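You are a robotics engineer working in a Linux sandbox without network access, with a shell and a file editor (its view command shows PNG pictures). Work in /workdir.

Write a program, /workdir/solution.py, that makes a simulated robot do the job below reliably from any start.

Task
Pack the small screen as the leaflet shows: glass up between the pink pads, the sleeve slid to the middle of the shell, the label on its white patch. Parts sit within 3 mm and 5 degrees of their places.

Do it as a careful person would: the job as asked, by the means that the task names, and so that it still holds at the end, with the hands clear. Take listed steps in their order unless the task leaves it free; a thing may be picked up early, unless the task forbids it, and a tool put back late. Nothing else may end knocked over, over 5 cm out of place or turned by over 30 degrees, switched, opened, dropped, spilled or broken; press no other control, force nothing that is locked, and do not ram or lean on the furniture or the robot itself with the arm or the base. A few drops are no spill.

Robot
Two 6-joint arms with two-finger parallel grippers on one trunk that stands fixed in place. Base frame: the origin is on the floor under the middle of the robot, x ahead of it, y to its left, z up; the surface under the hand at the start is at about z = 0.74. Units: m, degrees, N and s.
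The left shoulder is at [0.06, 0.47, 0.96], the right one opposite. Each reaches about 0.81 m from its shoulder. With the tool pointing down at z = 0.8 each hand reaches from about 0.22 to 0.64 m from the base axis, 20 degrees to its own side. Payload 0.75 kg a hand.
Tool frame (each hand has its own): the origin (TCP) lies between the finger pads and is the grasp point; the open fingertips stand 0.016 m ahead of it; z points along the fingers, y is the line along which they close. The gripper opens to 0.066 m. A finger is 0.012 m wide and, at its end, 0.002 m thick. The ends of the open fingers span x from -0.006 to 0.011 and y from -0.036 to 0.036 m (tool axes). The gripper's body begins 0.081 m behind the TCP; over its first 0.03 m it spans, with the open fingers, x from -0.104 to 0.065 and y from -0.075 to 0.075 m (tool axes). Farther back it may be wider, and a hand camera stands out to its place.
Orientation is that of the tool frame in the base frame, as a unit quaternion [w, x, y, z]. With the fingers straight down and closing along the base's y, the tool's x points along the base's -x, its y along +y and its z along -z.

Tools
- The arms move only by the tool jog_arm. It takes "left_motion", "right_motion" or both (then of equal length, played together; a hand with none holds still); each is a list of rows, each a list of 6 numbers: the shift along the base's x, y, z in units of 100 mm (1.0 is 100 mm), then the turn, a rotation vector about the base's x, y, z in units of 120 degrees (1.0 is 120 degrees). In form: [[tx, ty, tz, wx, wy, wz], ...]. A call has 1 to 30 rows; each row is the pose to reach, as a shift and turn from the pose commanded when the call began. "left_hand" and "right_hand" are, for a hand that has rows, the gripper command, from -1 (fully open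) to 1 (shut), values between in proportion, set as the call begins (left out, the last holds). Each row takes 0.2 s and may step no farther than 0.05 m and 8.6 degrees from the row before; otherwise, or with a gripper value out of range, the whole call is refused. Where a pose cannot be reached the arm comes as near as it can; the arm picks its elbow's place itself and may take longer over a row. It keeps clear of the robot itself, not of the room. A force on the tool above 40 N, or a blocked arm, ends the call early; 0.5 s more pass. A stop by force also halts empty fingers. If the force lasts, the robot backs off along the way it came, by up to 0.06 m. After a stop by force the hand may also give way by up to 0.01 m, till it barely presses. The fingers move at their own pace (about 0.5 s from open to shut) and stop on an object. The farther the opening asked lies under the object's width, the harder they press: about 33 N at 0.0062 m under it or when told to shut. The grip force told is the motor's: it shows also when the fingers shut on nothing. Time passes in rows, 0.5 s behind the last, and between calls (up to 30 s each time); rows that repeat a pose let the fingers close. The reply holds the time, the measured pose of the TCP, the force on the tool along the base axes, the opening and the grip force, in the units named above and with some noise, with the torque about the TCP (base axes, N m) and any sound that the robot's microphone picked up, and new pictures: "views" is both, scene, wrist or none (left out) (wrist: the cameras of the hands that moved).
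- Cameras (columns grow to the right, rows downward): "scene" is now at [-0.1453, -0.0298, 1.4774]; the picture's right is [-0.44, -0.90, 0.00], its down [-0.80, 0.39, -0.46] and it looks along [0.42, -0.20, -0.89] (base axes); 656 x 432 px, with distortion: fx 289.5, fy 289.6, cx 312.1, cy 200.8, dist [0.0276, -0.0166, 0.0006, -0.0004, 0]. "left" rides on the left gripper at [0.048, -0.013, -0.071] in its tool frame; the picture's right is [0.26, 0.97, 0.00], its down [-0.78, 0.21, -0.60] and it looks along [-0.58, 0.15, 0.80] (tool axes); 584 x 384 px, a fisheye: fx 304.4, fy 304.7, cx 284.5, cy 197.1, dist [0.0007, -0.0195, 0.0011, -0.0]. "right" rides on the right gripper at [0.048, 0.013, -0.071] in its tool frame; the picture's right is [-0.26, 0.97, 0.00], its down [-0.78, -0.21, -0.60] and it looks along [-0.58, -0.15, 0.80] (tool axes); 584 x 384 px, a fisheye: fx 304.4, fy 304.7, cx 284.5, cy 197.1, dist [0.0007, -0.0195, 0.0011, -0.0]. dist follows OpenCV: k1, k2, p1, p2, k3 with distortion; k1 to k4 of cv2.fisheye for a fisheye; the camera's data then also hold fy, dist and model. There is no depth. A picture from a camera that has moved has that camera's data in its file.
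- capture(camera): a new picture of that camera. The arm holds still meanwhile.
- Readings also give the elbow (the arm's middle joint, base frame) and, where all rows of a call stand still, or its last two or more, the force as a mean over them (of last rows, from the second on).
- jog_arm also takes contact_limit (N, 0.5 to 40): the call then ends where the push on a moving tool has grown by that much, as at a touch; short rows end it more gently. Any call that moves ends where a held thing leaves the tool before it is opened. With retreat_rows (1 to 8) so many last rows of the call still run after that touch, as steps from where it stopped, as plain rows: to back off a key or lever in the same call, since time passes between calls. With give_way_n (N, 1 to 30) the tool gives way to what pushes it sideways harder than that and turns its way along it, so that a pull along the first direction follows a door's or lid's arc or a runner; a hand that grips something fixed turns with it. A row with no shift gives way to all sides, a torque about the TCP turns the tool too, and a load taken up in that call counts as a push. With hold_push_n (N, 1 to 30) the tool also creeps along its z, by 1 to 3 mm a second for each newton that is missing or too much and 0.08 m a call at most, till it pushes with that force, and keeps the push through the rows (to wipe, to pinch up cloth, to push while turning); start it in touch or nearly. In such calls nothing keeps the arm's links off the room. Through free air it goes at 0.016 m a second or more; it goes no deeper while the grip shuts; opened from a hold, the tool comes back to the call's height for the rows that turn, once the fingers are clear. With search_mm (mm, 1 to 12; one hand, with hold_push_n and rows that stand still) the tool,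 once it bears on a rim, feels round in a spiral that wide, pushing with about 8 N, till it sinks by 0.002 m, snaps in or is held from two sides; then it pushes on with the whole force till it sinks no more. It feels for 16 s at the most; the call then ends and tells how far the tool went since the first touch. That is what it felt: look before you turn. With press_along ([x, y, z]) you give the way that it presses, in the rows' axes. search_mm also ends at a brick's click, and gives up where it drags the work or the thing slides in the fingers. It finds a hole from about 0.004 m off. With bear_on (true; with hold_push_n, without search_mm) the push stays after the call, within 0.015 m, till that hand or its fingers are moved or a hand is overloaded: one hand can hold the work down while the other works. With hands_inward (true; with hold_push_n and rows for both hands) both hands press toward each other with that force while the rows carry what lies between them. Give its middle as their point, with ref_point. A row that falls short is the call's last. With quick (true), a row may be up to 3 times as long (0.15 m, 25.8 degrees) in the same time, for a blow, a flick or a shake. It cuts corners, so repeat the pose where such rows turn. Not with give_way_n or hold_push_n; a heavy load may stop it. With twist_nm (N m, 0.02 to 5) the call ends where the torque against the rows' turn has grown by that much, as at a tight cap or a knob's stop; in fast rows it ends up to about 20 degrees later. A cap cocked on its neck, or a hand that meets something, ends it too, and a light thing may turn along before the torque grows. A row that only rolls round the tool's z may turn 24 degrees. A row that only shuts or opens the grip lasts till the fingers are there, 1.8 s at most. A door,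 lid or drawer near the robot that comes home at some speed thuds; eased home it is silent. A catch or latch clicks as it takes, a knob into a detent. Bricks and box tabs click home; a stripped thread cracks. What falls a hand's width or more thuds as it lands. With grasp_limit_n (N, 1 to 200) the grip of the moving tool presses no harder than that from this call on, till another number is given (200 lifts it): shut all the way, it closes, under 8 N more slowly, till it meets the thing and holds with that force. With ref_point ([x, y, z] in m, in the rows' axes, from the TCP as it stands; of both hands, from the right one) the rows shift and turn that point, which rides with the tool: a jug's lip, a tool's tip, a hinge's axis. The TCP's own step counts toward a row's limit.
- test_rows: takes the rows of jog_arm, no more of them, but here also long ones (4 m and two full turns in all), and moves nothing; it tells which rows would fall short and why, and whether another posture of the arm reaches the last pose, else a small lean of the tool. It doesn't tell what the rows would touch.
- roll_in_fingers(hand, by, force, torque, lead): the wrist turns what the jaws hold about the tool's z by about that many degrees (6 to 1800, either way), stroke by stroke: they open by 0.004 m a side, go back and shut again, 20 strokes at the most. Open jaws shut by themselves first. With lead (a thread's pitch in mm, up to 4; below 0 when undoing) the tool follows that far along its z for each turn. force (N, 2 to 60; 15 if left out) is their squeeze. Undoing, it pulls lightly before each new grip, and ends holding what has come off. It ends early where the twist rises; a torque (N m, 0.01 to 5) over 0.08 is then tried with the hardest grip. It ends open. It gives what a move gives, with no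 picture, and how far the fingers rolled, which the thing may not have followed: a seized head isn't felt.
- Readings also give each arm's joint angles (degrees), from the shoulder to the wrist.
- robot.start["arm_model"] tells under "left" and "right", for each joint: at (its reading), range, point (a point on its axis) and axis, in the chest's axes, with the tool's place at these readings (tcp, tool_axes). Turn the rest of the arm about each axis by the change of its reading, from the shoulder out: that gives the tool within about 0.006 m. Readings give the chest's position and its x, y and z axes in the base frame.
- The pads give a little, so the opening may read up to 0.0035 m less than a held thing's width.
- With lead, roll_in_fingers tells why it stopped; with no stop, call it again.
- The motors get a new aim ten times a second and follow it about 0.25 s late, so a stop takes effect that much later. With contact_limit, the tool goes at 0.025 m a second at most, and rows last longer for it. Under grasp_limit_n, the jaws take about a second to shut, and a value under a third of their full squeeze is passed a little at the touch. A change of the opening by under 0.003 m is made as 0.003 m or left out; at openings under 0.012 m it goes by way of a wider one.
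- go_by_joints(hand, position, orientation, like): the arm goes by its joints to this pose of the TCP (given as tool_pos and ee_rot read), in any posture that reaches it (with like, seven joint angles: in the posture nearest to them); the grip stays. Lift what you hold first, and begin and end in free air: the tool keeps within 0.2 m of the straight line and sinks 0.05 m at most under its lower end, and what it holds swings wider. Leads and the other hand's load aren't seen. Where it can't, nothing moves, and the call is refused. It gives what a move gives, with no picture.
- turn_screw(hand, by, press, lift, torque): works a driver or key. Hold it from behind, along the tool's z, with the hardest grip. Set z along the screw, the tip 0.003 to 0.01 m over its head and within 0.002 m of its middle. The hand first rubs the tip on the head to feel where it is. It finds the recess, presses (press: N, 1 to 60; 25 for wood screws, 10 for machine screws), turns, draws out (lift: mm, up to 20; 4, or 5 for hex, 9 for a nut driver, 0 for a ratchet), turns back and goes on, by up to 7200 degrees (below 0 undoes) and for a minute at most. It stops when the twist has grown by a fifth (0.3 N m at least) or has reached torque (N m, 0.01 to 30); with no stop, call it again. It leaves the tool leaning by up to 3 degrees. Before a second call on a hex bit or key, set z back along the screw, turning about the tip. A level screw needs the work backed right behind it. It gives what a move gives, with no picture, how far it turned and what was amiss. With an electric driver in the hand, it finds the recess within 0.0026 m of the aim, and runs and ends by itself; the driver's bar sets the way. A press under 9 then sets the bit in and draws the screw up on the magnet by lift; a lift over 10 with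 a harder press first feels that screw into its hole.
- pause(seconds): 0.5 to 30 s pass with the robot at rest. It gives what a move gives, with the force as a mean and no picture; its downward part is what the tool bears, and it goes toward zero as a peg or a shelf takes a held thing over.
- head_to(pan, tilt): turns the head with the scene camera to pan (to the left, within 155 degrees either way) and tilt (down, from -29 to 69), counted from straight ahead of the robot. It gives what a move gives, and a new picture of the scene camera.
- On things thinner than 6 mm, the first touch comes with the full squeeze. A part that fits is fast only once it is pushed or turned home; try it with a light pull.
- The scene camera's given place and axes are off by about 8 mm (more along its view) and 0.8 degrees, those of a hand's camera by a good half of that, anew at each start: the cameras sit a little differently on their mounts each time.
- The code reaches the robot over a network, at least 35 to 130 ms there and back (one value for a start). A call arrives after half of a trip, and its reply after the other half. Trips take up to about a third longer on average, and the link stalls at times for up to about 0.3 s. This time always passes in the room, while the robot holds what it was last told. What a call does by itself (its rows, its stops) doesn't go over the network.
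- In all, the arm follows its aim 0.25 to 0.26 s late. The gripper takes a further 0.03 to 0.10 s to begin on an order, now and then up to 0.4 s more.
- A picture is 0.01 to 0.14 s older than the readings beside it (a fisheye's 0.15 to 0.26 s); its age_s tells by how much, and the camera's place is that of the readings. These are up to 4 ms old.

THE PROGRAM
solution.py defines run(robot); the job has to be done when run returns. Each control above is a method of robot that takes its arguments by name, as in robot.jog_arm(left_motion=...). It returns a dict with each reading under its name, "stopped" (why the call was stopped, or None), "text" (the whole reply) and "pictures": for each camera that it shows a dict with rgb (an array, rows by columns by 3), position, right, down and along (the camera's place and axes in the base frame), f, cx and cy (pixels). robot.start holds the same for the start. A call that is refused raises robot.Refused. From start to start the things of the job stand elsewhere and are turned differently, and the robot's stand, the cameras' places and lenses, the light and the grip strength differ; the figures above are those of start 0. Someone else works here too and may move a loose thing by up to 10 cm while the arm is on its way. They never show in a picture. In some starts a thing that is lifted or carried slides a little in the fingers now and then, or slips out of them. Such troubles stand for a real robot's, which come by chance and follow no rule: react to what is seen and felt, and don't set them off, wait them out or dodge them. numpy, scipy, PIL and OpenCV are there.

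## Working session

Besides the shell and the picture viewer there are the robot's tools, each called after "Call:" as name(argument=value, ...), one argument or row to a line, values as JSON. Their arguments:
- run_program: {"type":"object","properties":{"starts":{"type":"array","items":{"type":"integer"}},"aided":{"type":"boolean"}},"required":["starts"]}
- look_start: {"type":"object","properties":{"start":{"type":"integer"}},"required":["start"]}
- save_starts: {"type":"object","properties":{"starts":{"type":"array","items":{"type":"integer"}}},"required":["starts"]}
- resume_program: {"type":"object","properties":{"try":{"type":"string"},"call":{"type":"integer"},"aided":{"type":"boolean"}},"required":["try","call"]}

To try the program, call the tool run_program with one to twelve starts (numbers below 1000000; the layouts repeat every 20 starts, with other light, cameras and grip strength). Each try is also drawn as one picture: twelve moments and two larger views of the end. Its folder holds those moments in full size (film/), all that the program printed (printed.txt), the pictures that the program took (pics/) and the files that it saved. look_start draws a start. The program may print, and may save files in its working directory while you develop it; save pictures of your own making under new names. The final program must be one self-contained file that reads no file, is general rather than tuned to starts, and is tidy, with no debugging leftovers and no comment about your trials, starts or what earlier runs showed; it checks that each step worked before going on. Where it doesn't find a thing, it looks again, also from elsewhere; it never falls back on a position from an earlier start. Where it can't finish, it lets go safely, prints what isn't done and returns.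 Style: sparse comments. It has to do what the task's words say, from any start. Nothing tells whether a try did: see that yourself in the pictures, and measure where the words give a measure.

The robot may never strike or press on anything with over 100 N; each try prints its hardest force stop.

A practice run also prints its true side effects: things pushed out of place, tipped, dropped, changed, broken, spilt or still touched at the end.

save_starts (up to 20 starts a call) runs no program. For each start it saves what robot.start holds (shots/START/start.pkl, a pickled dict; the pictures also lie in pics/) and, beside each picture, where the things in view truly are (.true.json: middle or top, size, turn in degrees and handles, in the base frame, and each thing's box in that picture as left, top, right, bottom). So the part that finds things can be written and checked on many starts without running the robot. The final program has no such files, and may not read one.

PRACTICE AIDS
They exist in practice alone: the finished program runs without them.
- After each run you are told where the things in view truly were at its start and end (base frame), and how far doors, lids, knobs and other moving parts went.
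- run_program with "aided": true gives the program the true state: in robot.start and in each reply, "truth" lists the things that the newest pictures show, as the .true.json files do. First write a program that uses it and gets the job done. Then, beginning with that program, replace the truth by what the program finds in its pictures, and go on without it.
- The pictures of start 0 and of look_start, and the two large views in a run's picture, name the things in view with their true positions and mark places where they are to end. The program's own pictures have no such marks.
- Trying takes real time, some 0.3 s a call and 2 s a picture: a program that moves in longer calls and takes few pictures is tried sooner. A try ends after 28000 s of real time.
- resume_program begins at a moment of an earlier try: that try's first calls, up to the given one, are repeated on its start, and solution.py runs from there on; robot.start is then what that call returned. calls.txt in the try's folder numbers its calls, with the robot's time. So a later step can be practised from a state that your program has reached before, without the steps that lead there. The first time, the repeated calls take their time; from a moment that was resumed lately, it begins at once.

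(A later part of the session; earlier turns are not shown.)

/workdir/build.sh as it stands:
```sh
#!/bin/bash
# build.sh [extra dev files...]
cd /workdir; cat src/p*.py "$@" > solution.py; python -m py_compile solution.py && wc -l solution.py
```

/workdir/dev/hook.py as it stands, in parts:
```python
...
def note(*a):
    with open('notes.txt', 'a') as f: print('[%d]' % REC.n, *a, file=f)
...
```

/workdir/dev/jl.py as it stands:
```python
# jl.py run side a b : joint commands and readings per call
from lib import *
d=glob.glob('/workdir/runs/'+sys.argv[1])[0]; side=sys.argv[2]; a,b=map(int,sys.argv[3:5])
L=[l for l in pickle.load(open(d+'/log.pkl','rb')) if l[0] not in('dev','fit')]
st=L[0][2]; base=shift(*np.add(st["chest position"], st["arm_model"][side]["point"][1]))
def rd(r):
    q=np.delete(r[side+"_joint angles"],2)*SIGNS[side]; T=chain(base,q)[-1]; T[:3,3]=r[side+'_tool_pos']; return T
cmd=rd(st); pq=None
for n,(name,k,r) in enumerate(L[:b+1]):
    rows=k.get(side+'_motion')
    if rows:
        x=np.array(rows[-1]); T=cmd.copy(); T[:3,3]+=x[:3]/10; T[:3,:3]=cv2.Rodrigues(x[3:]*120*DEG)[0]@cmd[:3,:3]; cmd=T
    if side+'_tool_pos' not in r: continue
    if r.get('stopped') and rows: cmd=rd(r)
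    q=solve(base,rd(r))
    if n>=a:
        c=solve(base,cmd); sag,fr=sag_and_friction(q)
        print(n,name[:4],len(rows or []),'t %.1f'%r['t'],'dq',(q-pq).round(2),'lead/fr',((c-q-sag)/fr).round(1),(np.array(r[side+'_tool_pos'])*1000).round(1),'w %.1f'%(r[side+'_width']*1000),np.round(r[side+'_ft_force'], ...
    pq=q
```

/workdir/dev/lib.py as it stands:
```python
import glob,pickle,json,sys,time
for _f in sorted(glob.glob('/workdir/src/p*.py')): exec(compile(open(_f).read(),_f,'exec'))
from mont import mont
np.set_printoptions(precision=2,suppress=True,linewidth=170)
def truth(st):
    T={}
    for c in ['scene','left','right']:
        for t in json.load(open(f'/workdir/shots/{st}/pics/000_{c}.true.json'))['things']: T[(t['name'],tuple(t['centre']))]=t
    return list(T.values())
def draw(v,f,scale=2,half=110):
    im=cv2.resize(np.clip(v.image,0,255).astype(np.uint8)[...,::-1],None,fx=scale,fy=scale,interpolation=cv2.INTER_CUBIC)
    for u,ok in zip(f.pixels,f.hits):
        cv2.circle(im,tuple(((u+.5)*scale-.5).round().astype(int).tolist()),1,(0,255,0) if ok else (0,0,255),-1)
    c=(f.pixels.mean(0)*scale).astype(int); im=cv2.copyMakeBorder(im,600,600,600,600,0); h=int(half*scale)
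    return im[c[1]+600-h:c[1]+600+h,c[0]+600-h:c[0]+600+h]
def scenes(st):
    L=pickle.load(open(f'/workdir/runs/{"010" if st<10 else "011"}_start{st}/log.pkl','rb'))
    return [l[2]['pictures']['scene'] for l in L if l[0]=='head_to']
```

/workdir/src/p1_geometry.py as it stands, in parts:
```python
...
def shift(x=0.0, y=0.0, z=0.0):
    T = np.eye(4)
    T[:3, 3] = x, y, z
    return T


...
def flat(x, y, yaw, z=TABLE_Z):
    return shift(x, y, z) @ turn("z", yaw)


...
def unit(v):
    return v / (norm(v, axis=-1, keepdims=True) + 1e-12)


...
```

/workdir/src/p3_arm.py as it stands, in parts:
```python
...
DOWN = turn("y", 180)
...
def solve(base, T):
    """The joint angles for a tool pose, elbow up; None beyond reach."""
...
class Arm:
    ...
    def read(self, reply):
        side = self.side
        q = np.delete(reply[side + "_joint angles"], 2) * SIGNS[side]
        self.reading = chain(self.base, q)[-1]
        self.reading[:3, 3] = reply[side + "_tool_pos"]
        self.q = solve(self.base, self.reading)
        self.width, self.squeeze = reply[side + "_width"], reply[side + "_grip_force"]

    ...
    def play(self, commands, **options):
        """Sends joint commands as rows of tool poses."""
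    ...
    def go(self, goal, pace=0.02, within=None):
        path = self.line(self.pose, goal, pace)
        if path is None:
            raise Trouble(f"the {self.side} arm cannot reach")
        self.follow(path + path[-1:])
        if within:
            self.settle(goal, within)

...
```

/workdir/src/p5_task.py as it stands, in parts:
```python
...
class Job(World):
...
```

```bash
cd /workdir/dev; python jl.py 019_start12 left 66 82; python jl.py 019_start12 right 34 61; cat ../runs/018_start12/notes.txt | cut -c1-170 | sed -n '25,200p' | grep -v '^\[.*look '
```

```text
66 jog_ 8 t 120.8 dq [ 15.37 -17.5   28.43  -0.4  -10.82  15.27] lead/fr [ 0.8 -1.3  1.2  1.4  1.4  0.9] [309.5 126.8 876.4] w 65.9 [ 1.8 -3.5 -0.6]
68 jog_ 3 t 122.6 dq [ 0.01  0.01 -0.04  0.    0.13  0.  ] lead/fr [ 0.8 -1.3  1.3  1.4 -0.7  0.9] [309.4 127.  876.5] w 65.9 [ 2.2 -4.1 -0.9]
69 jog_ 4 t 124.0 dq [ 1.87  8.19 -1.69  0.6  -7.1  -0.93] lead/fr [ 2.1  1.  -0.3 -0.7 -5.  -0.1] [334.4 121.4 822.5] w 65.9 [-2.   2.2  0.9]
71 jog_ 3 t 125.5 dq [ 0.07  2.89  0.55 -0.   -3.54 -0.03] lead/fr [ 1.6  0.9  2.  -0.7 -3.6 -0.8] [335.7 121.  798.1] w 65.9 [-0.3 -0.9  1.2]
72 jog_ 2 t 126.5 dq [ 0.01 -0.01  0.06 -0.   -0.06  0.01] lead/fr [ 1.6  1.   1.8 -0.7 -2.7 -0.8] [335.6 121.2 797.9] w 65.9 [ 0.3 -1.1  2.6]
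74 jog_ 8 t 128.9 dq [ 0.    2.64  1.05 -0.   -3.79  0.01] lead/fr [ 1.3  1.6  0.2  1.   2.5 -0.9] [334.5 123.  773.6] w 65.9 [-0.5 -1.2  2.4]
75 jog_ 2 t 129.9 dq [ 0.    0.36 -0.11  0.    0.24 -0.  ] lead/fr [ 1.7  1.5 -0.7  1.  -1.6 -0.9] [333.7 124.  771.2] w 65.9 [-2.1  2.7  0. ]
76 jog_ 2 t 130.9 dq [ 0.05  0.21 -0.01  0.   -0.   -0.05] lead/fr [ 2.   1.2 -1.   0.9 -1.5 -0.6] [333.6 124.7 769.6] w 65.9 [-2.   1.8  0.8]
77 jog_ 2 t 131.9 dq [ 0.19 -0.1   0.02 -0.01 -0.32  0.  ] lead/fr [ 1.6 -0.7 -1.3  1.   3.8 -0.6] [335.6 124.6 770.3] w 65.9 [ 0.9 -0.2 -1.4]
78 jog_ 2 t 132.9 dq [ 0.02 -0.19  0.34  0.21 -0.16 -0.29] lead/fr [-1.  -0.6 -0.  -0.9  6.4  0.7] [335.3 126.  770.4] w 65.9 [ 2.9 -3.7 -2.4]
79 jog_ 2 t 133.9 dq [-0.09 -0.09 -0.09 -0.01  0.18 -0.09] lead/fr [-1.2 -0.5 -0.9 -0.8  3.5  1.1] [334.9 125.3 771.4] w 65.9 [ 0.2  0.2 -1.6]
80 jog_ 8 t 137.3 dq [-0.15 -0.06 -0.35 -0.1   0.21  0.15] lead/fr [-0.6 -0.4  0.   0.1  0.   0.4] [335.  122.9 773.2] w 44.6 [ 0.3 -0.2 -0.3]
81 jog_ 2 t 138.4 dq [-0.03 -2.14 -0.22  0.    2.36 -0.03] lead/fr [-0.5 -0.7 -0.9  0.1 -1.2  0.6] [334.7 122.7 790.4] w 44.6 [ 0.4  0.6 -2.9]
82 jog_ 20 t 142.2 dq [ -7.09   6.83 -13.43  -0.1    6.4   32.41] lead/fr [0.  1.8 1.4 0.  0.  0. ] [313.7  51.4 791.7] w 16.3 [ 0.8 -0.2  0.4]
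34 jog_ 3 t 56.5 dq [-0.02  0.01 -0.03 -0.    0.02 -0.02] lead/fr [-1.9 -0.9 -0.1 -0.  -1.4 -2.2] [ 331.2 -468.9  987.6] w 66.0 [-0.8  0.7 -0.6]
35 jog_ 20 t 61.2 dq [ 35.53  26.37 -12.75   0.3  -13.82 -50.78] lead/fr [ 1.6  1.4 -1.6 -2.7 -1.   0.3] [ 370.3 -245.9  897. ] w 66.0 [-2.1 -2.3  0. ]
36 jog_ 20 t 65.8 dq [ 15.25  37.61 -48.03  -0.2   10.22 -63.95] lead/fr [ 0.8  1.3 -0.8  1.1 -4.5 -3.9] [407.4 -41.8 814.7] w 66.0 [-3.6 -5.3  0. ]
38 jog_ 3 t 67.2 dq [ 0.88  1.26  2.57 -1.1  -4.13  0.58] lead/fr [ 0.9  1.3  0.7 -1.  -5.1  1.3] [401.9 -40.8 790. ] w 66.0 [0.4 0.8 0.8]
40 jog_ 8 t 69.6 dq [ 0.    2.89 -0.53 -0.1  -2.36  0.  ] lead/fr [ -0.8   0.9   0.6  -0.1 -10.5  -0.2] [403.3 -39.4 764.8] w 66.0 [-2.  -4.   1.4]
41 jog_ 2 t 70.6 dq [ 0.02 -0.02  0.01  0.   -0.3   0.02] lead/fr [-0.9  1.1  0.5 -0.1 -5.6 -0.3] [403.8 -38.5 764.9] w 66.0 [-0.8 -0.6  0.8]
42 jog_ 2 t 71.6 dq [-0.02 -0.04  0.33 -0.   -0.39 -0.02] lead/fr [-0.8  1.3  0.5 -0.1  1.  -0.2] [403.7 -38.9 763.7] w 66.0 [1.4 1.3 0.1]
43 jog_ 2 t 72.6 dq [-0.02  0.04  0.44  0.   -0.18 -0.02] lead/fr [-0.7  1.3  0.2 -0.1  4.  -0.1] [402.6 -40.6 761.2] w 66.0 [-0.3 -0.8  2.1]
44 jog_ 2 t 73.6 dq [-0.02 -0.03  0.01  0.1   0.61 -0.02] lead/fr [ 0.9 -0.9  0.8 -1.  -6.2  0. ] [401.2 -42.2 761.4] w 66.0 [ 0.7  1.2 -1.3]
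45 jog_ 2 t 74.6 dq [ 0.05  0.02 -0.13  0.   -0.29  0.05] lead/fr [ 0.7  0.9 -1.4 -1.  -1.4 -0.2] [401.9 -40.6 761.8] w 66.0 [-2.9 -3.9  1.3]
46 jog_ 2 t 75.6 dq [-0.02 -0.06 -0.3  -0.   -0.04 -0.02] lead/fr [ 0.8  1.  -0.9 -1.  -0.7 -0.1] [403.3 -39.1 763.8] w 66.0 [-2.9 -4.2  1.2]
47 jog_ 2 t 76.6 dq [0.02 0.04 0.   0.   0.26 0.02] lead/fr [ 0.7  1.   1.1 -1.  -5.  -0.2] [402.5 -39.8 763.4] w 66.0 [ 0.2 -0.1  0.6]
48 jog_ 2 t 77.6 dq [-0.    0.01  0.03 -0.   -0.14 -0.  ] lead/fr [ 0.8  1.1  1.  -1.  -2.7 -0.2] [402.7 -39.6 763.2] w 66.0 [1.  0.2 1.3]
49 jog_ 2 t 78.6 dq [ 0.02 -0.04  0.36 -0.1  -0.42 -0.08] lead/fr [ 0.7  1.2  0.3 -0.1  4.2  0.1] [402.5 -40.  761.9] w 66.0 [1.7 0.  1.7]
50 jog_ 8 t 81.6 dq [-0.03  0.1   0.01  0.1   0.19  0.07] lead/fr [ 0.8  1.1  0.2 -1.   1.  -0.2] [401.8 -40.8 760.9] w 55.9 [0.2 1.  4.2]
51 jog_ 3 t 82.9 dq [ 0.01 -1.78  0.25 -0.1   1.52  0.01] lead/fr [ 0.7 -0.9 -1.8 -0.1  6.6 -0.2] [401.5 -41.6 776.7] w 55.9 [ 0.2  1.5 -1.2]
52 jog_ 20 t 87.5 dq [ 3.07 -0.76  1.61  0.4  -1.05 63.87] lead/fr [ 1.2 -0.5 -0.8 -0.9  8.9  2.3] [375.3 -25.6 776.2] w 55.9 [ 3.9  5.5 -1.9]
53 jog_ 20 t 92.1 dq [  5.59  -2.24   4.16   0.4   -2.13 123.09] lead/fr [ 1.  -1.   1.3 -0.1 -0.1  2.1] [324.8  -4.5 777.6] w 55.9 [ 2.5  5.2 -1.9]
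54 jog_ 20 t 96.7 dq [ 4.63 -1.82  3.39 -0.   -1.77 80.53] lead/fr [ 1.  -0.9  1.   2.4  0.3  1.5] [283.    8.1 778.7] w 55.9 [ 2.5  5.2 -2.1]
55 jog_ 4 t 98.1 dq [ 0.07 -0.1   0.35  0.2  -0.25  1.77] lead/fr [ 0.9 -0.7  0.3  0.5  4.5  1.6] [281.5   7.8 778. ] w 55.9 [ 3.1  5.5 -1.9]
56 jog_ 2 t 99.1 dq [ 0.07  0.29  0.01  0.   -0.7   0.27] lead/fr [ 0.9  1.4 -1.3  0.5  5.4  0.3] [281.5   9.4 775.3] w 55.9 [-0.2 -2.5  1.3]
58 jog_ 6 t 101.2 dq [-0.    1.17  0.5  -0.7  -1.57 -0.2 ] lead/fr [ 1.4  1.   1.4 -1.1 -1.9  0. ] [282.8   7.2 762.3] w 55.9 [0.2 0.6 0.8]
59 jog_ 3 t 102.6 dq [ 0.03 -0.02  0.19 -0.2  -0.07  0.03] lead/fr [ 1.3  1.1  0.9  0.7 -0.7 -0.2] [282.7   6.3 761.6] w 65.9 [-0.1 -0.8  1.9]
60 jog_ 7 t 104.6 dq [ 0.14 -3.29 -0.33  0.1   2.92  0.04] lead/fr [ 0.8 -0.7 -0.7 -0.2  9.3 -0.3] [282.3   9.  793.2] w 65.9 [ 1.5  3.6 -1.9]
[61]     l rest       q 0.70 n 171 d 233 chi   0.3 inn (0.4 -0.1 0.3 | 0.1 0.0 0.1) (327.7 223.6 740.0 | -0.0 0.0 3.7)
[61]     l first pad  q 1.00 n 182 d 200 chi   0.2 inn (-3.1 -0.5 3.8 | -0.3 -0.0 -2.4) (334.5 129.1 753.7 | -0.3 -0.0 3.6)
[62]     open l 66.0 -> 65.9 f 0.0 moved [ 0.14 -0.33  0.11]
[64]     l rest       q 0.75 n  75 d 185 chi   9.5 inn (-1.5 1.0 1.2 | -0.2 -0.4 -0.1) (327.2 223.1 740.0 | -0.0 0.0 3.5)
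[64]     l first pad  q 1.00 n 164 d 141 chi   3.4 inn (1.2 -0.4 -0.9 | 0.1 -0.1 -0.0) (343.9 138.6 752.6 | -0.1 0.0 5.1)
[67]     l rest       q 0.77 n  52 d 166 chi   3.1 inn (-0.6 0.2 1.0 | -0.1 -0.2 -0.2) (334.3 233.6 740.0 | 0.0 0.0 5.3)
[67]     l first pad  q 1.00 n 162 d 117 chi   1.8 inn (0.2 0.1 0.4 | 0.0 -0.0 0.0) (344.6 138.1 752.5 | -0.1 -0.0 5.0)
[68]     settle l True 0 off (-0.2 -0.8 -0.2 | 0.1 0.2 0.1)
[69]     open l 0.0 -> 43.9 f 2.4 moved [-0.03  0.08 -0.2 ]
[73]     load first pad q 0.79 n 99 inn (-0.2 -0.4 -4.5 | -2.1 -5.8 -2.4) grip (-2.2 0.1 4.5 | 177.8 -5.9 -177.4)
[75]     load first pad q 0.80 n 99 inn (-0.1 0.0 -0.2 | -0.1 -0.3 -0.1) grip (-2.1 0.0 4.7 | 177.7 -6.2 -177.3)
[75] gate (12.3 1.3 19.3 | -0.0 -0.6 -0.1)
[88]     settle l True 12 off (0.2 -0.1 0.3 | -0.0 -0.2 -0.1)
[89] down (-3.8 -1.0 6.7 | -0.5 0.8 0.2)
[90]     load first pad q 0.55 n 112 inn (0.0 0.0 0.0 | -0.0 0.0 0.0) grip FAILED
[91]     open l 60.0 -> 59.8 f 0.1 moved [-0.51  0.16 -0.03]
[93]     l first pad  q 1.00 n 144 d 120 chi   2.3 inn (0.9 0.4 5.7 | 0.4 -0.8 2.5) (280.3 -6.9 752.4 | 0.1 -0.1 -87.3)
[93] seat (-2.8 -0.1 10.4 | 0.1 -0.1 2.7)
[96]     l rest       q 0.91 n 134 d 218 chi   0.5 inn (-0.2 -0.2 -0.6 | 0.1 0.1 0.0) (334.9 232.7 740.0 | 0.0 0.0 5.2)
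[96]     l screen     q 0.94 n 477 d 206 chi   0.2 inn (1.6 -1.3 3.2 | 0.1 0.4 -1.0) (335.5 232.6 753.1 | 0.1 0.4 5.0)
[97]     open l 66.0 -> 65.8 f 0.0 moved [0.51 0.66 0.36]
[99]     l rest       q 0.71 n  84 d 152 chi   0.5 inn (0.0 0.6 -0.2 | -0.1 0.0 -0.2) (334.8 232.9 740.0 | 0.0 0.0 5.2)
[99]     l screen     q 0.95 n 393 d 140 chi   0.5 inn (-0.1 0.1 0.2 | -0.1 -0.2 0.1) (335.2 232.6 753.3 | 0.0 0.2 5.1)
[101]     l rest       q 0.78 n  65 d 130 chi   1.2 inn (-0.2 0.4 -0.3 | 0.0 0.1 -0.1) (334.7 232.9 740.0 | 0.0 0.0 5.2)
[101]     l screen     q 0.92 n 347 d 118 chi   0.5 inn (-0.2 0.0 0.1 | -0.1 -0.1 0.0) (335.2 232.7 753.4 | -0.0 0.2 5.1)
[103]     settle l True 1 off (0.3 0.7 -0.2 | -0.1 0.0 0.1)
[104]     open l 0.0 -> 48.4 f 8.9 moved [-0.1 -0.1 -0.3]
[108]     load screen q 0.80 n 228 inn (0.1 0.0 0.5 | -0.4 -0.2 0.0) grip (-3.6 -0.0 -0.9 | 179.6 -0.3 179.9)
[110]     load screen q 0.84 n 228 inn (-0.1 -0.0 0.0 | -0.1 0.0 -0.0) grip (-3.4 -0.0 -0.9 | 179.5 -0.2 179.9)
[110] gate (13.7 0.0 17.8 | -0.2 -0.3 0.1)
[137]     settle l True 26 off (0.1 0.1 -0.7 | 0.0 -0.2 0.2)
[138] down (2.2 2.2 16.7 | -0.0 -0.3 -0.1)
[139]     load screen q 0.87 n 226 inn (0.0 0.0 0.3 | 0.9 0.5 0.1) grip (-3.4 -0.1 -1.3 | -179.6 0.3 179.9)
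[140]     open l 60.0 -> 60.5 f 0.3 moved [-0.51  0.11  0.53]
[142]     l screen     q 0.98 n 324 d 120 chi   1.5 inn (-0.7 -2.3 0.1 | -0.9 0.2 -0.5) (280.8 -11.5 757.0 | 0.2 0.3 -90.5)
[142] seat (1.8 0.4 11.0 | 0.2 0.3 -0.6)
[145]     l rest       q 0.94 n  88 d 234 chi   0.9 inn (-0.9 -0.2 -0.6 | 0.0 0.0 -0.1) (334.9 232.3 740.0 | 0.0 0.0 5.3)
[145]     l second pad q 1.00 n 197 d 203 chi   0.3 inn (-3.7 -2.1 4.0 | -0.2 0.2 -0.8) (326.4 326.6 754.0 | -0.2 0.2 5.2)
[146]     open l 66.0 -> 66.0 f 0.1 moved [ 0.21  0.46 -0.33]
[148]     l rest       q 0.96 n  53 d 174 chi   0.3 inn (-0.7 0.5 0.2 | -0.3 -0.4 -0.2) (334.8 232.4 740.0 | 0.0 0.0 5.3)
[148]     l second pad q 1.00 n 171 d 141 chi   0.6 inn (-0.1 0.2 -0.2 | 0.3 -0.2 0.0) (326.1 326.8 753.9 | -0.0 0.1 5.3)
[151]     l rest       q 0.88 n  50 d 155 chi   0.6 inn (0.3 -0.4 -0.3 | 0.1 0.3 0.1) (334.6 232.4 740.0 | 0.0 0.0 5.3)
[151]     l second pad q 1.00 n 160 d 119 chi   0.7 inn (-0.0 -0.2 -0.3 | 0.0 -0.2 -0.0) (325.8 326.8 753.8 | -0.0 -0.0 5.3)
[158]     settle l True 6 off (-0.1 -0.0 -0.0 | 0.0 0.1 -0.1)
[159]     open l 0.0 -> 44.7 f 1.8 moved [-1.12  0.23  0.49]
[163]     load second pad q 0.78 n 105 inn (-0.2 -0.3 -3.3 | -1.7 -4.9 -2.1) grip (-3.5 0.1 3.9 | 178.0 -4.7 -177.9)
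[165]     load second pad q 0.77 n 105 inn (-0.0 0.0 -0.2 | 0.1 -0.2 -0.0) grip (-3.5 0.0 4.0 | 178.1 -4.9 -177.9)
[165] gate (12.9 1.3 20.0 | 0.0 -0.8 0.0)
[170]     settle l True 4 off (-0.4 0.1 -0.5 | -0.1 -0.3 -0.2)
[171] down (0.4 0.2 15.8 | -0.1 -0.3 -0.1)
[172]     load second pad q 0.76 n 103 inn (0.0 0.0 0.4 | -0.4 -5.3 -0.4) grip (-3.1 -0.0 4.0 | 177.5 -10.1 -177.4)
[173]     open l 60.0 -> 59.7 f 0.0 moved [-0.43 -0.09  0.3 ]
[175]     l second pad q 0.86 n 162 d 119 chi  10.8 inn (2.2 -4.9 6.2 | 1.9 8.3 2.4) (276.3 -11.7 762.8 | 1.3 2.6 -88.1)
[175] seat (2.1 -4.1 13.2 | 1.3 2.6 1.8)
[216]     l rest       q 0.97 n  87 d 289 chi   0.9 inn (0.7 1.1 -1.2 | -0.6 0.4 -0.1) (334.5 232.4 740.0 | -0.0 0.0 5.3)
[218] Traceback (most recent call last):
  File "solution.py", line 1128, in run
    try: _run(REC)
         ~~~~^^^^^
  File "solution.py", line 1069, in run
    w.find(w.shell)
    ~~~~~~^^^^^^^^^
  File "solution.py", line 952, in find
    raise Trouble(f"the {thing.name} is nowhere to be seen")
<run_path>.Trouble: the shell is nowhere to be seen
```

View /workdir/runs/019_start12/film.png

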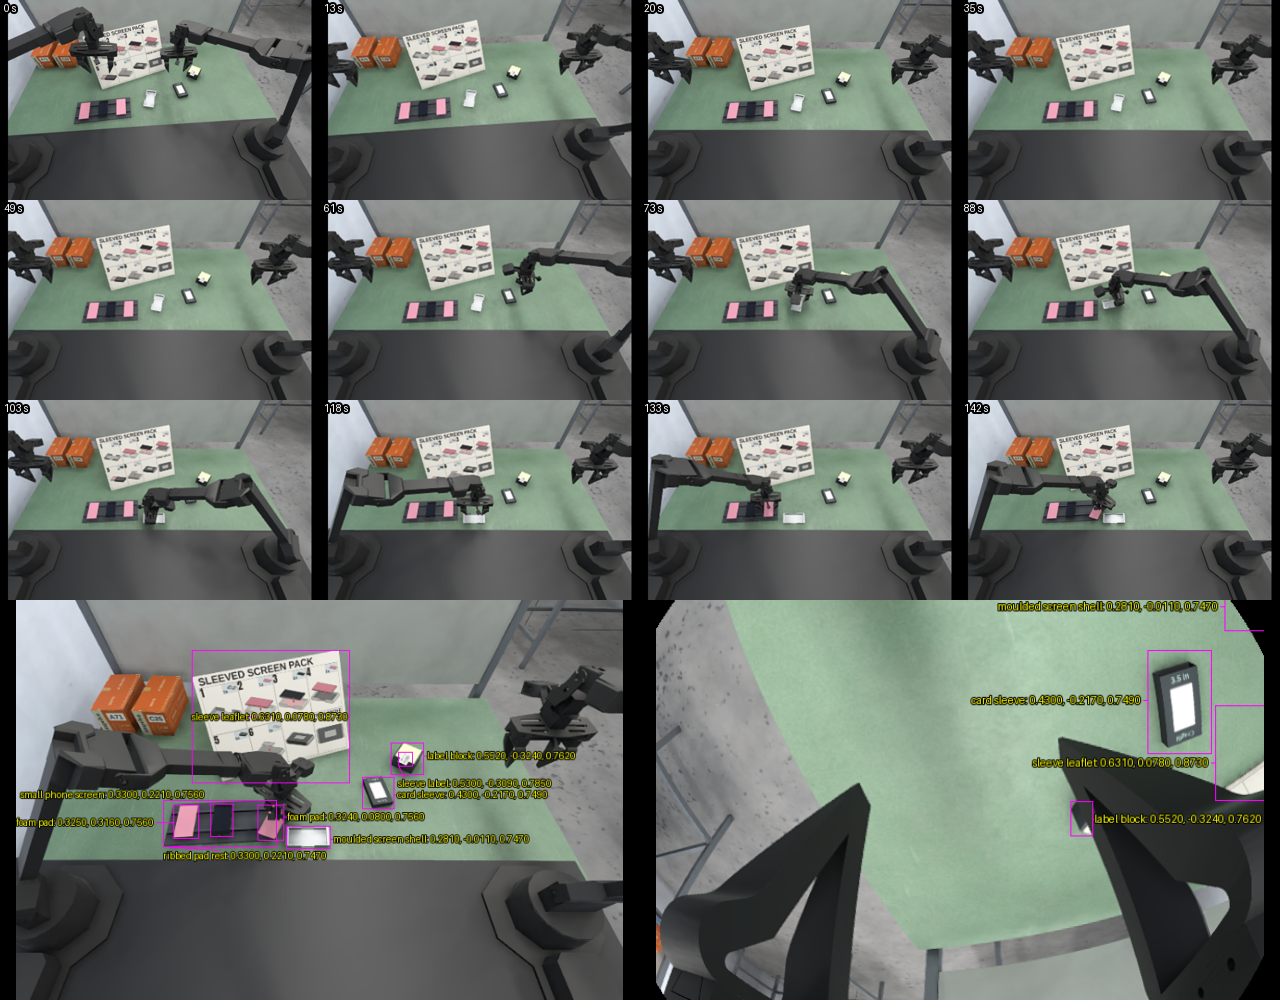

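```bash
cd /workdir; cat > dev/x4.py <<'E'


def run(robot):
    w=Job(robot); a=w.left
    def trace(tag,n=14,how='pause'):
        P=[];Q=[]
        for i in range(n):
            if how=='pause': r=robot.pause(seconds=0.5)
            elif how=='cap': r=robot.capture(camera='left')
            else: r=robot.jog_arm(left_motion=[[0]*6])
            if 'left_tool_pos' in r: a.read(r)
            P.append(a.reading[:3,3]*1000); Q.append(a.q)
        P=np.array(P);Q=np.array(Q); c=solve(a.base,a.command)
        note(tag,how,'t',r.get('t'),'\n  j5-c',(Q[:,4]-c[4]),'\n  rad ',(P-P.mean(0))@unit((a.reading-a.base)[:3,3]*[1,1,0]),'\n  z   ',P[:,2]-P[:,2].mean(),'\n  std q',Q.std(0))
    for x,y,yaw in ((0.28,-0.01,-65),(0.33,0.13,0),(0.5,0.3,0)):
        T=flat(x,y,yaw,0.82)@DOWN
        a.go(T,0.04); trace('arrive'); trace('rows',10,'rows')
        a.go(shift(z=-0.01)@T,0.006); trace('down')
        c=solve(a.base,a.command)
        for d in (0.15,0.3,0.45,0.6,0.3,0,-0.3):
            a.play([c+[0,0,0,0,d,0]]*2); trace('j5 %+.2f'%d,6)
E
./build.sh dev/x4.py dev/hook.py
```

```text
1154 solution.py
```

Call:
run_program(
  starts=[12],
)

```text
start 12: the program ran to its end; ended at 291 s after 269 calls; force stops 0; side effects: screen pack leaflet is still touched; picture: runs/020_start12/film.png
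truly, at the start (base frame, m): moulded screen shell middle [0.382, -0.034, 0.747], turned 167.0 degrees; foam pad middle [0.336, 0.126, 0.756], turned 3.0 degrees; small phone screen middle [0.33, 0.221, 0.756], turned 3.0 degrees; foam pad middle [0.325, 0.316, 0.756], turned 3.0 degrees; card sleeve middle [0.43, -0.217, 0.749], turned -169.0 degrees; sleeve label middle [0.53, -0.309, 0.785], turned -34.0 degrees; label block middle [0.552, -0.324, 0.762], turned -124.0 degrees; ribbed pad rest middle [0.33, 0.221, 0.747], turned -87.0 degrees; sleeve leaflet middle [0.631, 0.078, 0.873], turned -70.0 degrees
truly, at the end (base frame, m): moulded screen shell middle [0.382, -0.034, 0.747], turned 167.0 degrees; foam pad middle [0.336, 0.126, 0.756], turned 3.0 degrees; small phone screen middle [0.33, 0.221, 0.756], turned 3.0 degrees; foam pad middle [0.325, 0.316, 0.756], turned 3.0 degrees; card sleeve middle [0.43, -0.217, 0.749], turned -169.0 degrees; sleeve label middle [0.53, -0.309, 0.785], turned -34.0 degrees; ribbed pad rest middle [0.33, 0.221, 0.747], turned -87.0 degrees; sleeve leaflet middle [0.652, 0.094, 0.873], turned -77.0 degrees; label block middle [0.552, -0.324, 0.762], turned -124.0 degrees; sealed ampelvo carton middle [0.767, 0.485, 0.791], turned -93.0 degrees; sealed ampelvo carton middle [0.773, 0.62, 0.791], turned -88.0 degrees
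```

```bash
cd /workdir; head -104 runs/020_start12/notes.txt | grep -v '  z  ' | cut -c1-130
```

```text
[17] arrive pause t 20.9 
  j5-c [-0.04 -0.19 -0.14 -0.11 -0.1  -0.09 -0.07 -0.06 -0.06 -0.03 -0.19 -0.19 -0.19 -0.01] 
  rad  [-0.58 -0.48 -0.3  -0.3  -0.25 -0.16 -0.07 -0.02  0.07  0.33  0.38  0.38  0.47  0.52] 
  std q [0.02 0.06 0.1  0.   0.06 0.03]
[27] rows rows t 28.8 
  j5-c [-0.01 -0.03 -0.01 -0.02 -0.02 -0.18 -0.18 -0.19 -0.2  -0.21] 
  rad  [-0.07 -0.07  0.02 -0.02 -0.02  0.07  0.07  0.03  0.03 -0.02] 
  std q [0.01 0.02 0.06 0.   0.09 0.01]
[42] down pause t 45.5 
  j5-c [-0.16 -0.02 -0.07 -0.3  -0.36 -0.41 -0.13 -0.19 -0.22 -0.27 -0.33 -0.35 -0.4  -0.26] 
  rad  [ 0.67  0.62  0.49  0.36  0.27  0.14  0.01 -0.17 -0.22 -0.35 -0.39 -0.39 -0.52 -0.52] 
  std q [0.02 0.06 0.13 0.   0.12 0.03]
[49] j5 +0.15 pause t 53.1 
  j5-c [-0.29 -0.34 -0.36 -0.39 -0.46 -0.47] 
  rad  [ 0.26  0.13  0.08 -0.01 -0.23 -0.23] 
  std q [0.02 0.02 0.08 0.05 0.06 0.02]
[56] j5 +0.30 pause t 60.7 
  j5-c [-0.63 -0.66 -0.7  -0.73 -0.93 -0.8 ] 
  rad  [ 0.26  0.13  0.    0.   -0.13 -0.26] 
  std q [0.01 0.04 0.11 0.   0.1  0.04]
[63] j5 +0.45 pause t 68.2 
  j5-c [-0.22 -0.22 -0.2  -0.22 -0.2  -0.2 ] 
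  rad  [-0.09 -0.09 -0.   -0.    0.09  0.09] 
  std q [0.   0.02 0.03 0.   0.01 0.  ]
[70] j5 +0.60 pause t 75.9 
  j5-c [-0.44 -0.48 -0.36 -0.39 -0.39 -0.41] 
  rad  [ 0.15  0.02  0.06 -0.07 -0.07 -0.07] 
  std q [0.   0.04 0.04 0.   0.04 0.  ]
[77] j5 +0.30 pause t 83.5 
  j5-c [-0.11 -0.09 -0.06  0.1   0.12  0.12] 
  rad  [-0.17 -0.08  0.02  0.02  0.11  0.11] 
  std q [0.01 0.05 0.1  0.04 0.1  0.01]
[84] j5 +0.00 pause t 91.0 
  j5-c [0.2  0.22 0.22 0.22 0.24 0.24] 
  rad  [-0.12 -0.03 -0.03 -0.03  0.1   0.1 ] 
  std q [0.01 0.02 0.03 0.05 0.02 0.01]
[91] j5 -0.30 pause t 98.6 
  j5-c [-0.34 -0.38 -0.38 -0.25 -0.26 -0.26] 
  rad  [ 0.2   0.06  0.02 -0.07 -0.11 -0.11] 
  std q [0.01 0.02 0.04 0.05 0.06 0.01]
[106] arrive pause t 118.0 
  j5-c [-0.09 -0.23 -0.23 -0.09 -0.06 -0.04 -0.18 -0.16 -0.15 -0.14  0.03  0.03 -0.11 -0.09] 
  rad  [ 0.27  0.12  0.04  0.03  0.15  0.14  0.06  0.06  0.04 -0.03 -0.16 -0.24 -0.24 -0.25] 
  std q [0.04 0.08 0.06 0.   0.08 0.03]
[116] rows rows t 125.9 
  j5-c [-0.08 -0.07 -0.06 -0.05 -0.06 -0.07 -0.2  -0.2  -0.19 -0.19] 
  rad  [-0.05 -0.13 -0.07 -0.07 -0.14  0.11  0.11  0.11  0.03  0.09] 
  std q [0.03 0.02 0.03 0.   0.06 0.03]
[131] down pause t 142.6 
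  j5-c [-0.34 -0.11 -0.14 -0.17 -0.21 -0.23 -0.26 -0.31 -0.2  -0.08 -0.09 -0.11 -0.15 -0.19] 
  rad  [ 0.64  0.42  0.42  0.36  0.22  0.15  0.08 -0.06 -0.2  -0.27 -0.27 -0.33 -0.47 -0.69] 
  std q [0.01 0.06 0.05 0.   0.08 0.03]
[138] j5 +0.15 pause t 150.1 
  j5-c [-0.14 -0.15 -0.17 -0.03 -0.05 -0.07] 
  rad  [ 0.09  0.03  0.03 -0.03 -0.03 -0.09] 
  std q [0.01 0.03 0.03 0.   0.05 0.01]
[145] j5 +0.30 pause t 157.7 
  j5-c [-0.24 -0.26 -0.31 -0.31 -0.33 -0.35] 
  rad  [-0.02 -0.02  0.04  0.04 -0.02 -0.02] 
  std q [0.   0.03 0.01 0.   0.04 0.04]
[152] j5 +0.45 pause t 165.2 
  j5-c [-0.04 -0.03 -0.17 -0.16 -0.16 -0.16] 
  rad  [-0.16 -0.08 -0.08  0.06  0.14  0.14] 
  std q [0.   0.02 0.03 0.   0.06 0.  ]
[159] j5 +0.60 pause t 172.8 
  j5-c [-0.18 -0.18 -0.21 -0.21 -0.21 -0.09] 
  rad  [ 0.06  0.06  0.    0.   -0.06 -0.06] 
  std q [0.01 0.02 0.03 0.   0.04 0.01]
[166] j5 +0.30 pause t 180.3 
  j5-c [-0.01 -0.01 -0.03 -0.04 -0.04 -0.05] 
  rad  [ 0.08  0.02  0.02 -0.04 -0.04 -0.04] 
  std q [0.01 0.01 0.01 0.   0.01 0.01]
[173] j5 +0.00 pause t 187.9 
  j5-c [-0.1  -0.1  -0.12 -0.12 -0.13 -0.13] 
  rad  [ 0.05 -0.02 -0.02 -0.02 -0.   -0.  ] 
  std q [0.01 0.01 0.01 0.   0.01 0.04]
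[180] j5 -0.30 pause t 195.4 
  j5-c [0.2  0.2  0.2  0.22 0.23 0.23] 
  rad  [-0.08 -0.08  0.    0.    0.08  0.08] 
  std q [0.02 0.01 0.02 0.05 0.01 0.03]
[195] arrive pause t 213.5 
  j5-c [0.17 0.18 0.19 0.07 0.02 0.18 0.19 0.2  0.07 0.07 0.06 0.09 0.1  0.11] 
  rad  [-0.49 -0.43 -0.34 -0.15 -0.19 -0.09 -0.04  0.06  0.15  0.21  0.21  0.3   0.36  0.45] 
```

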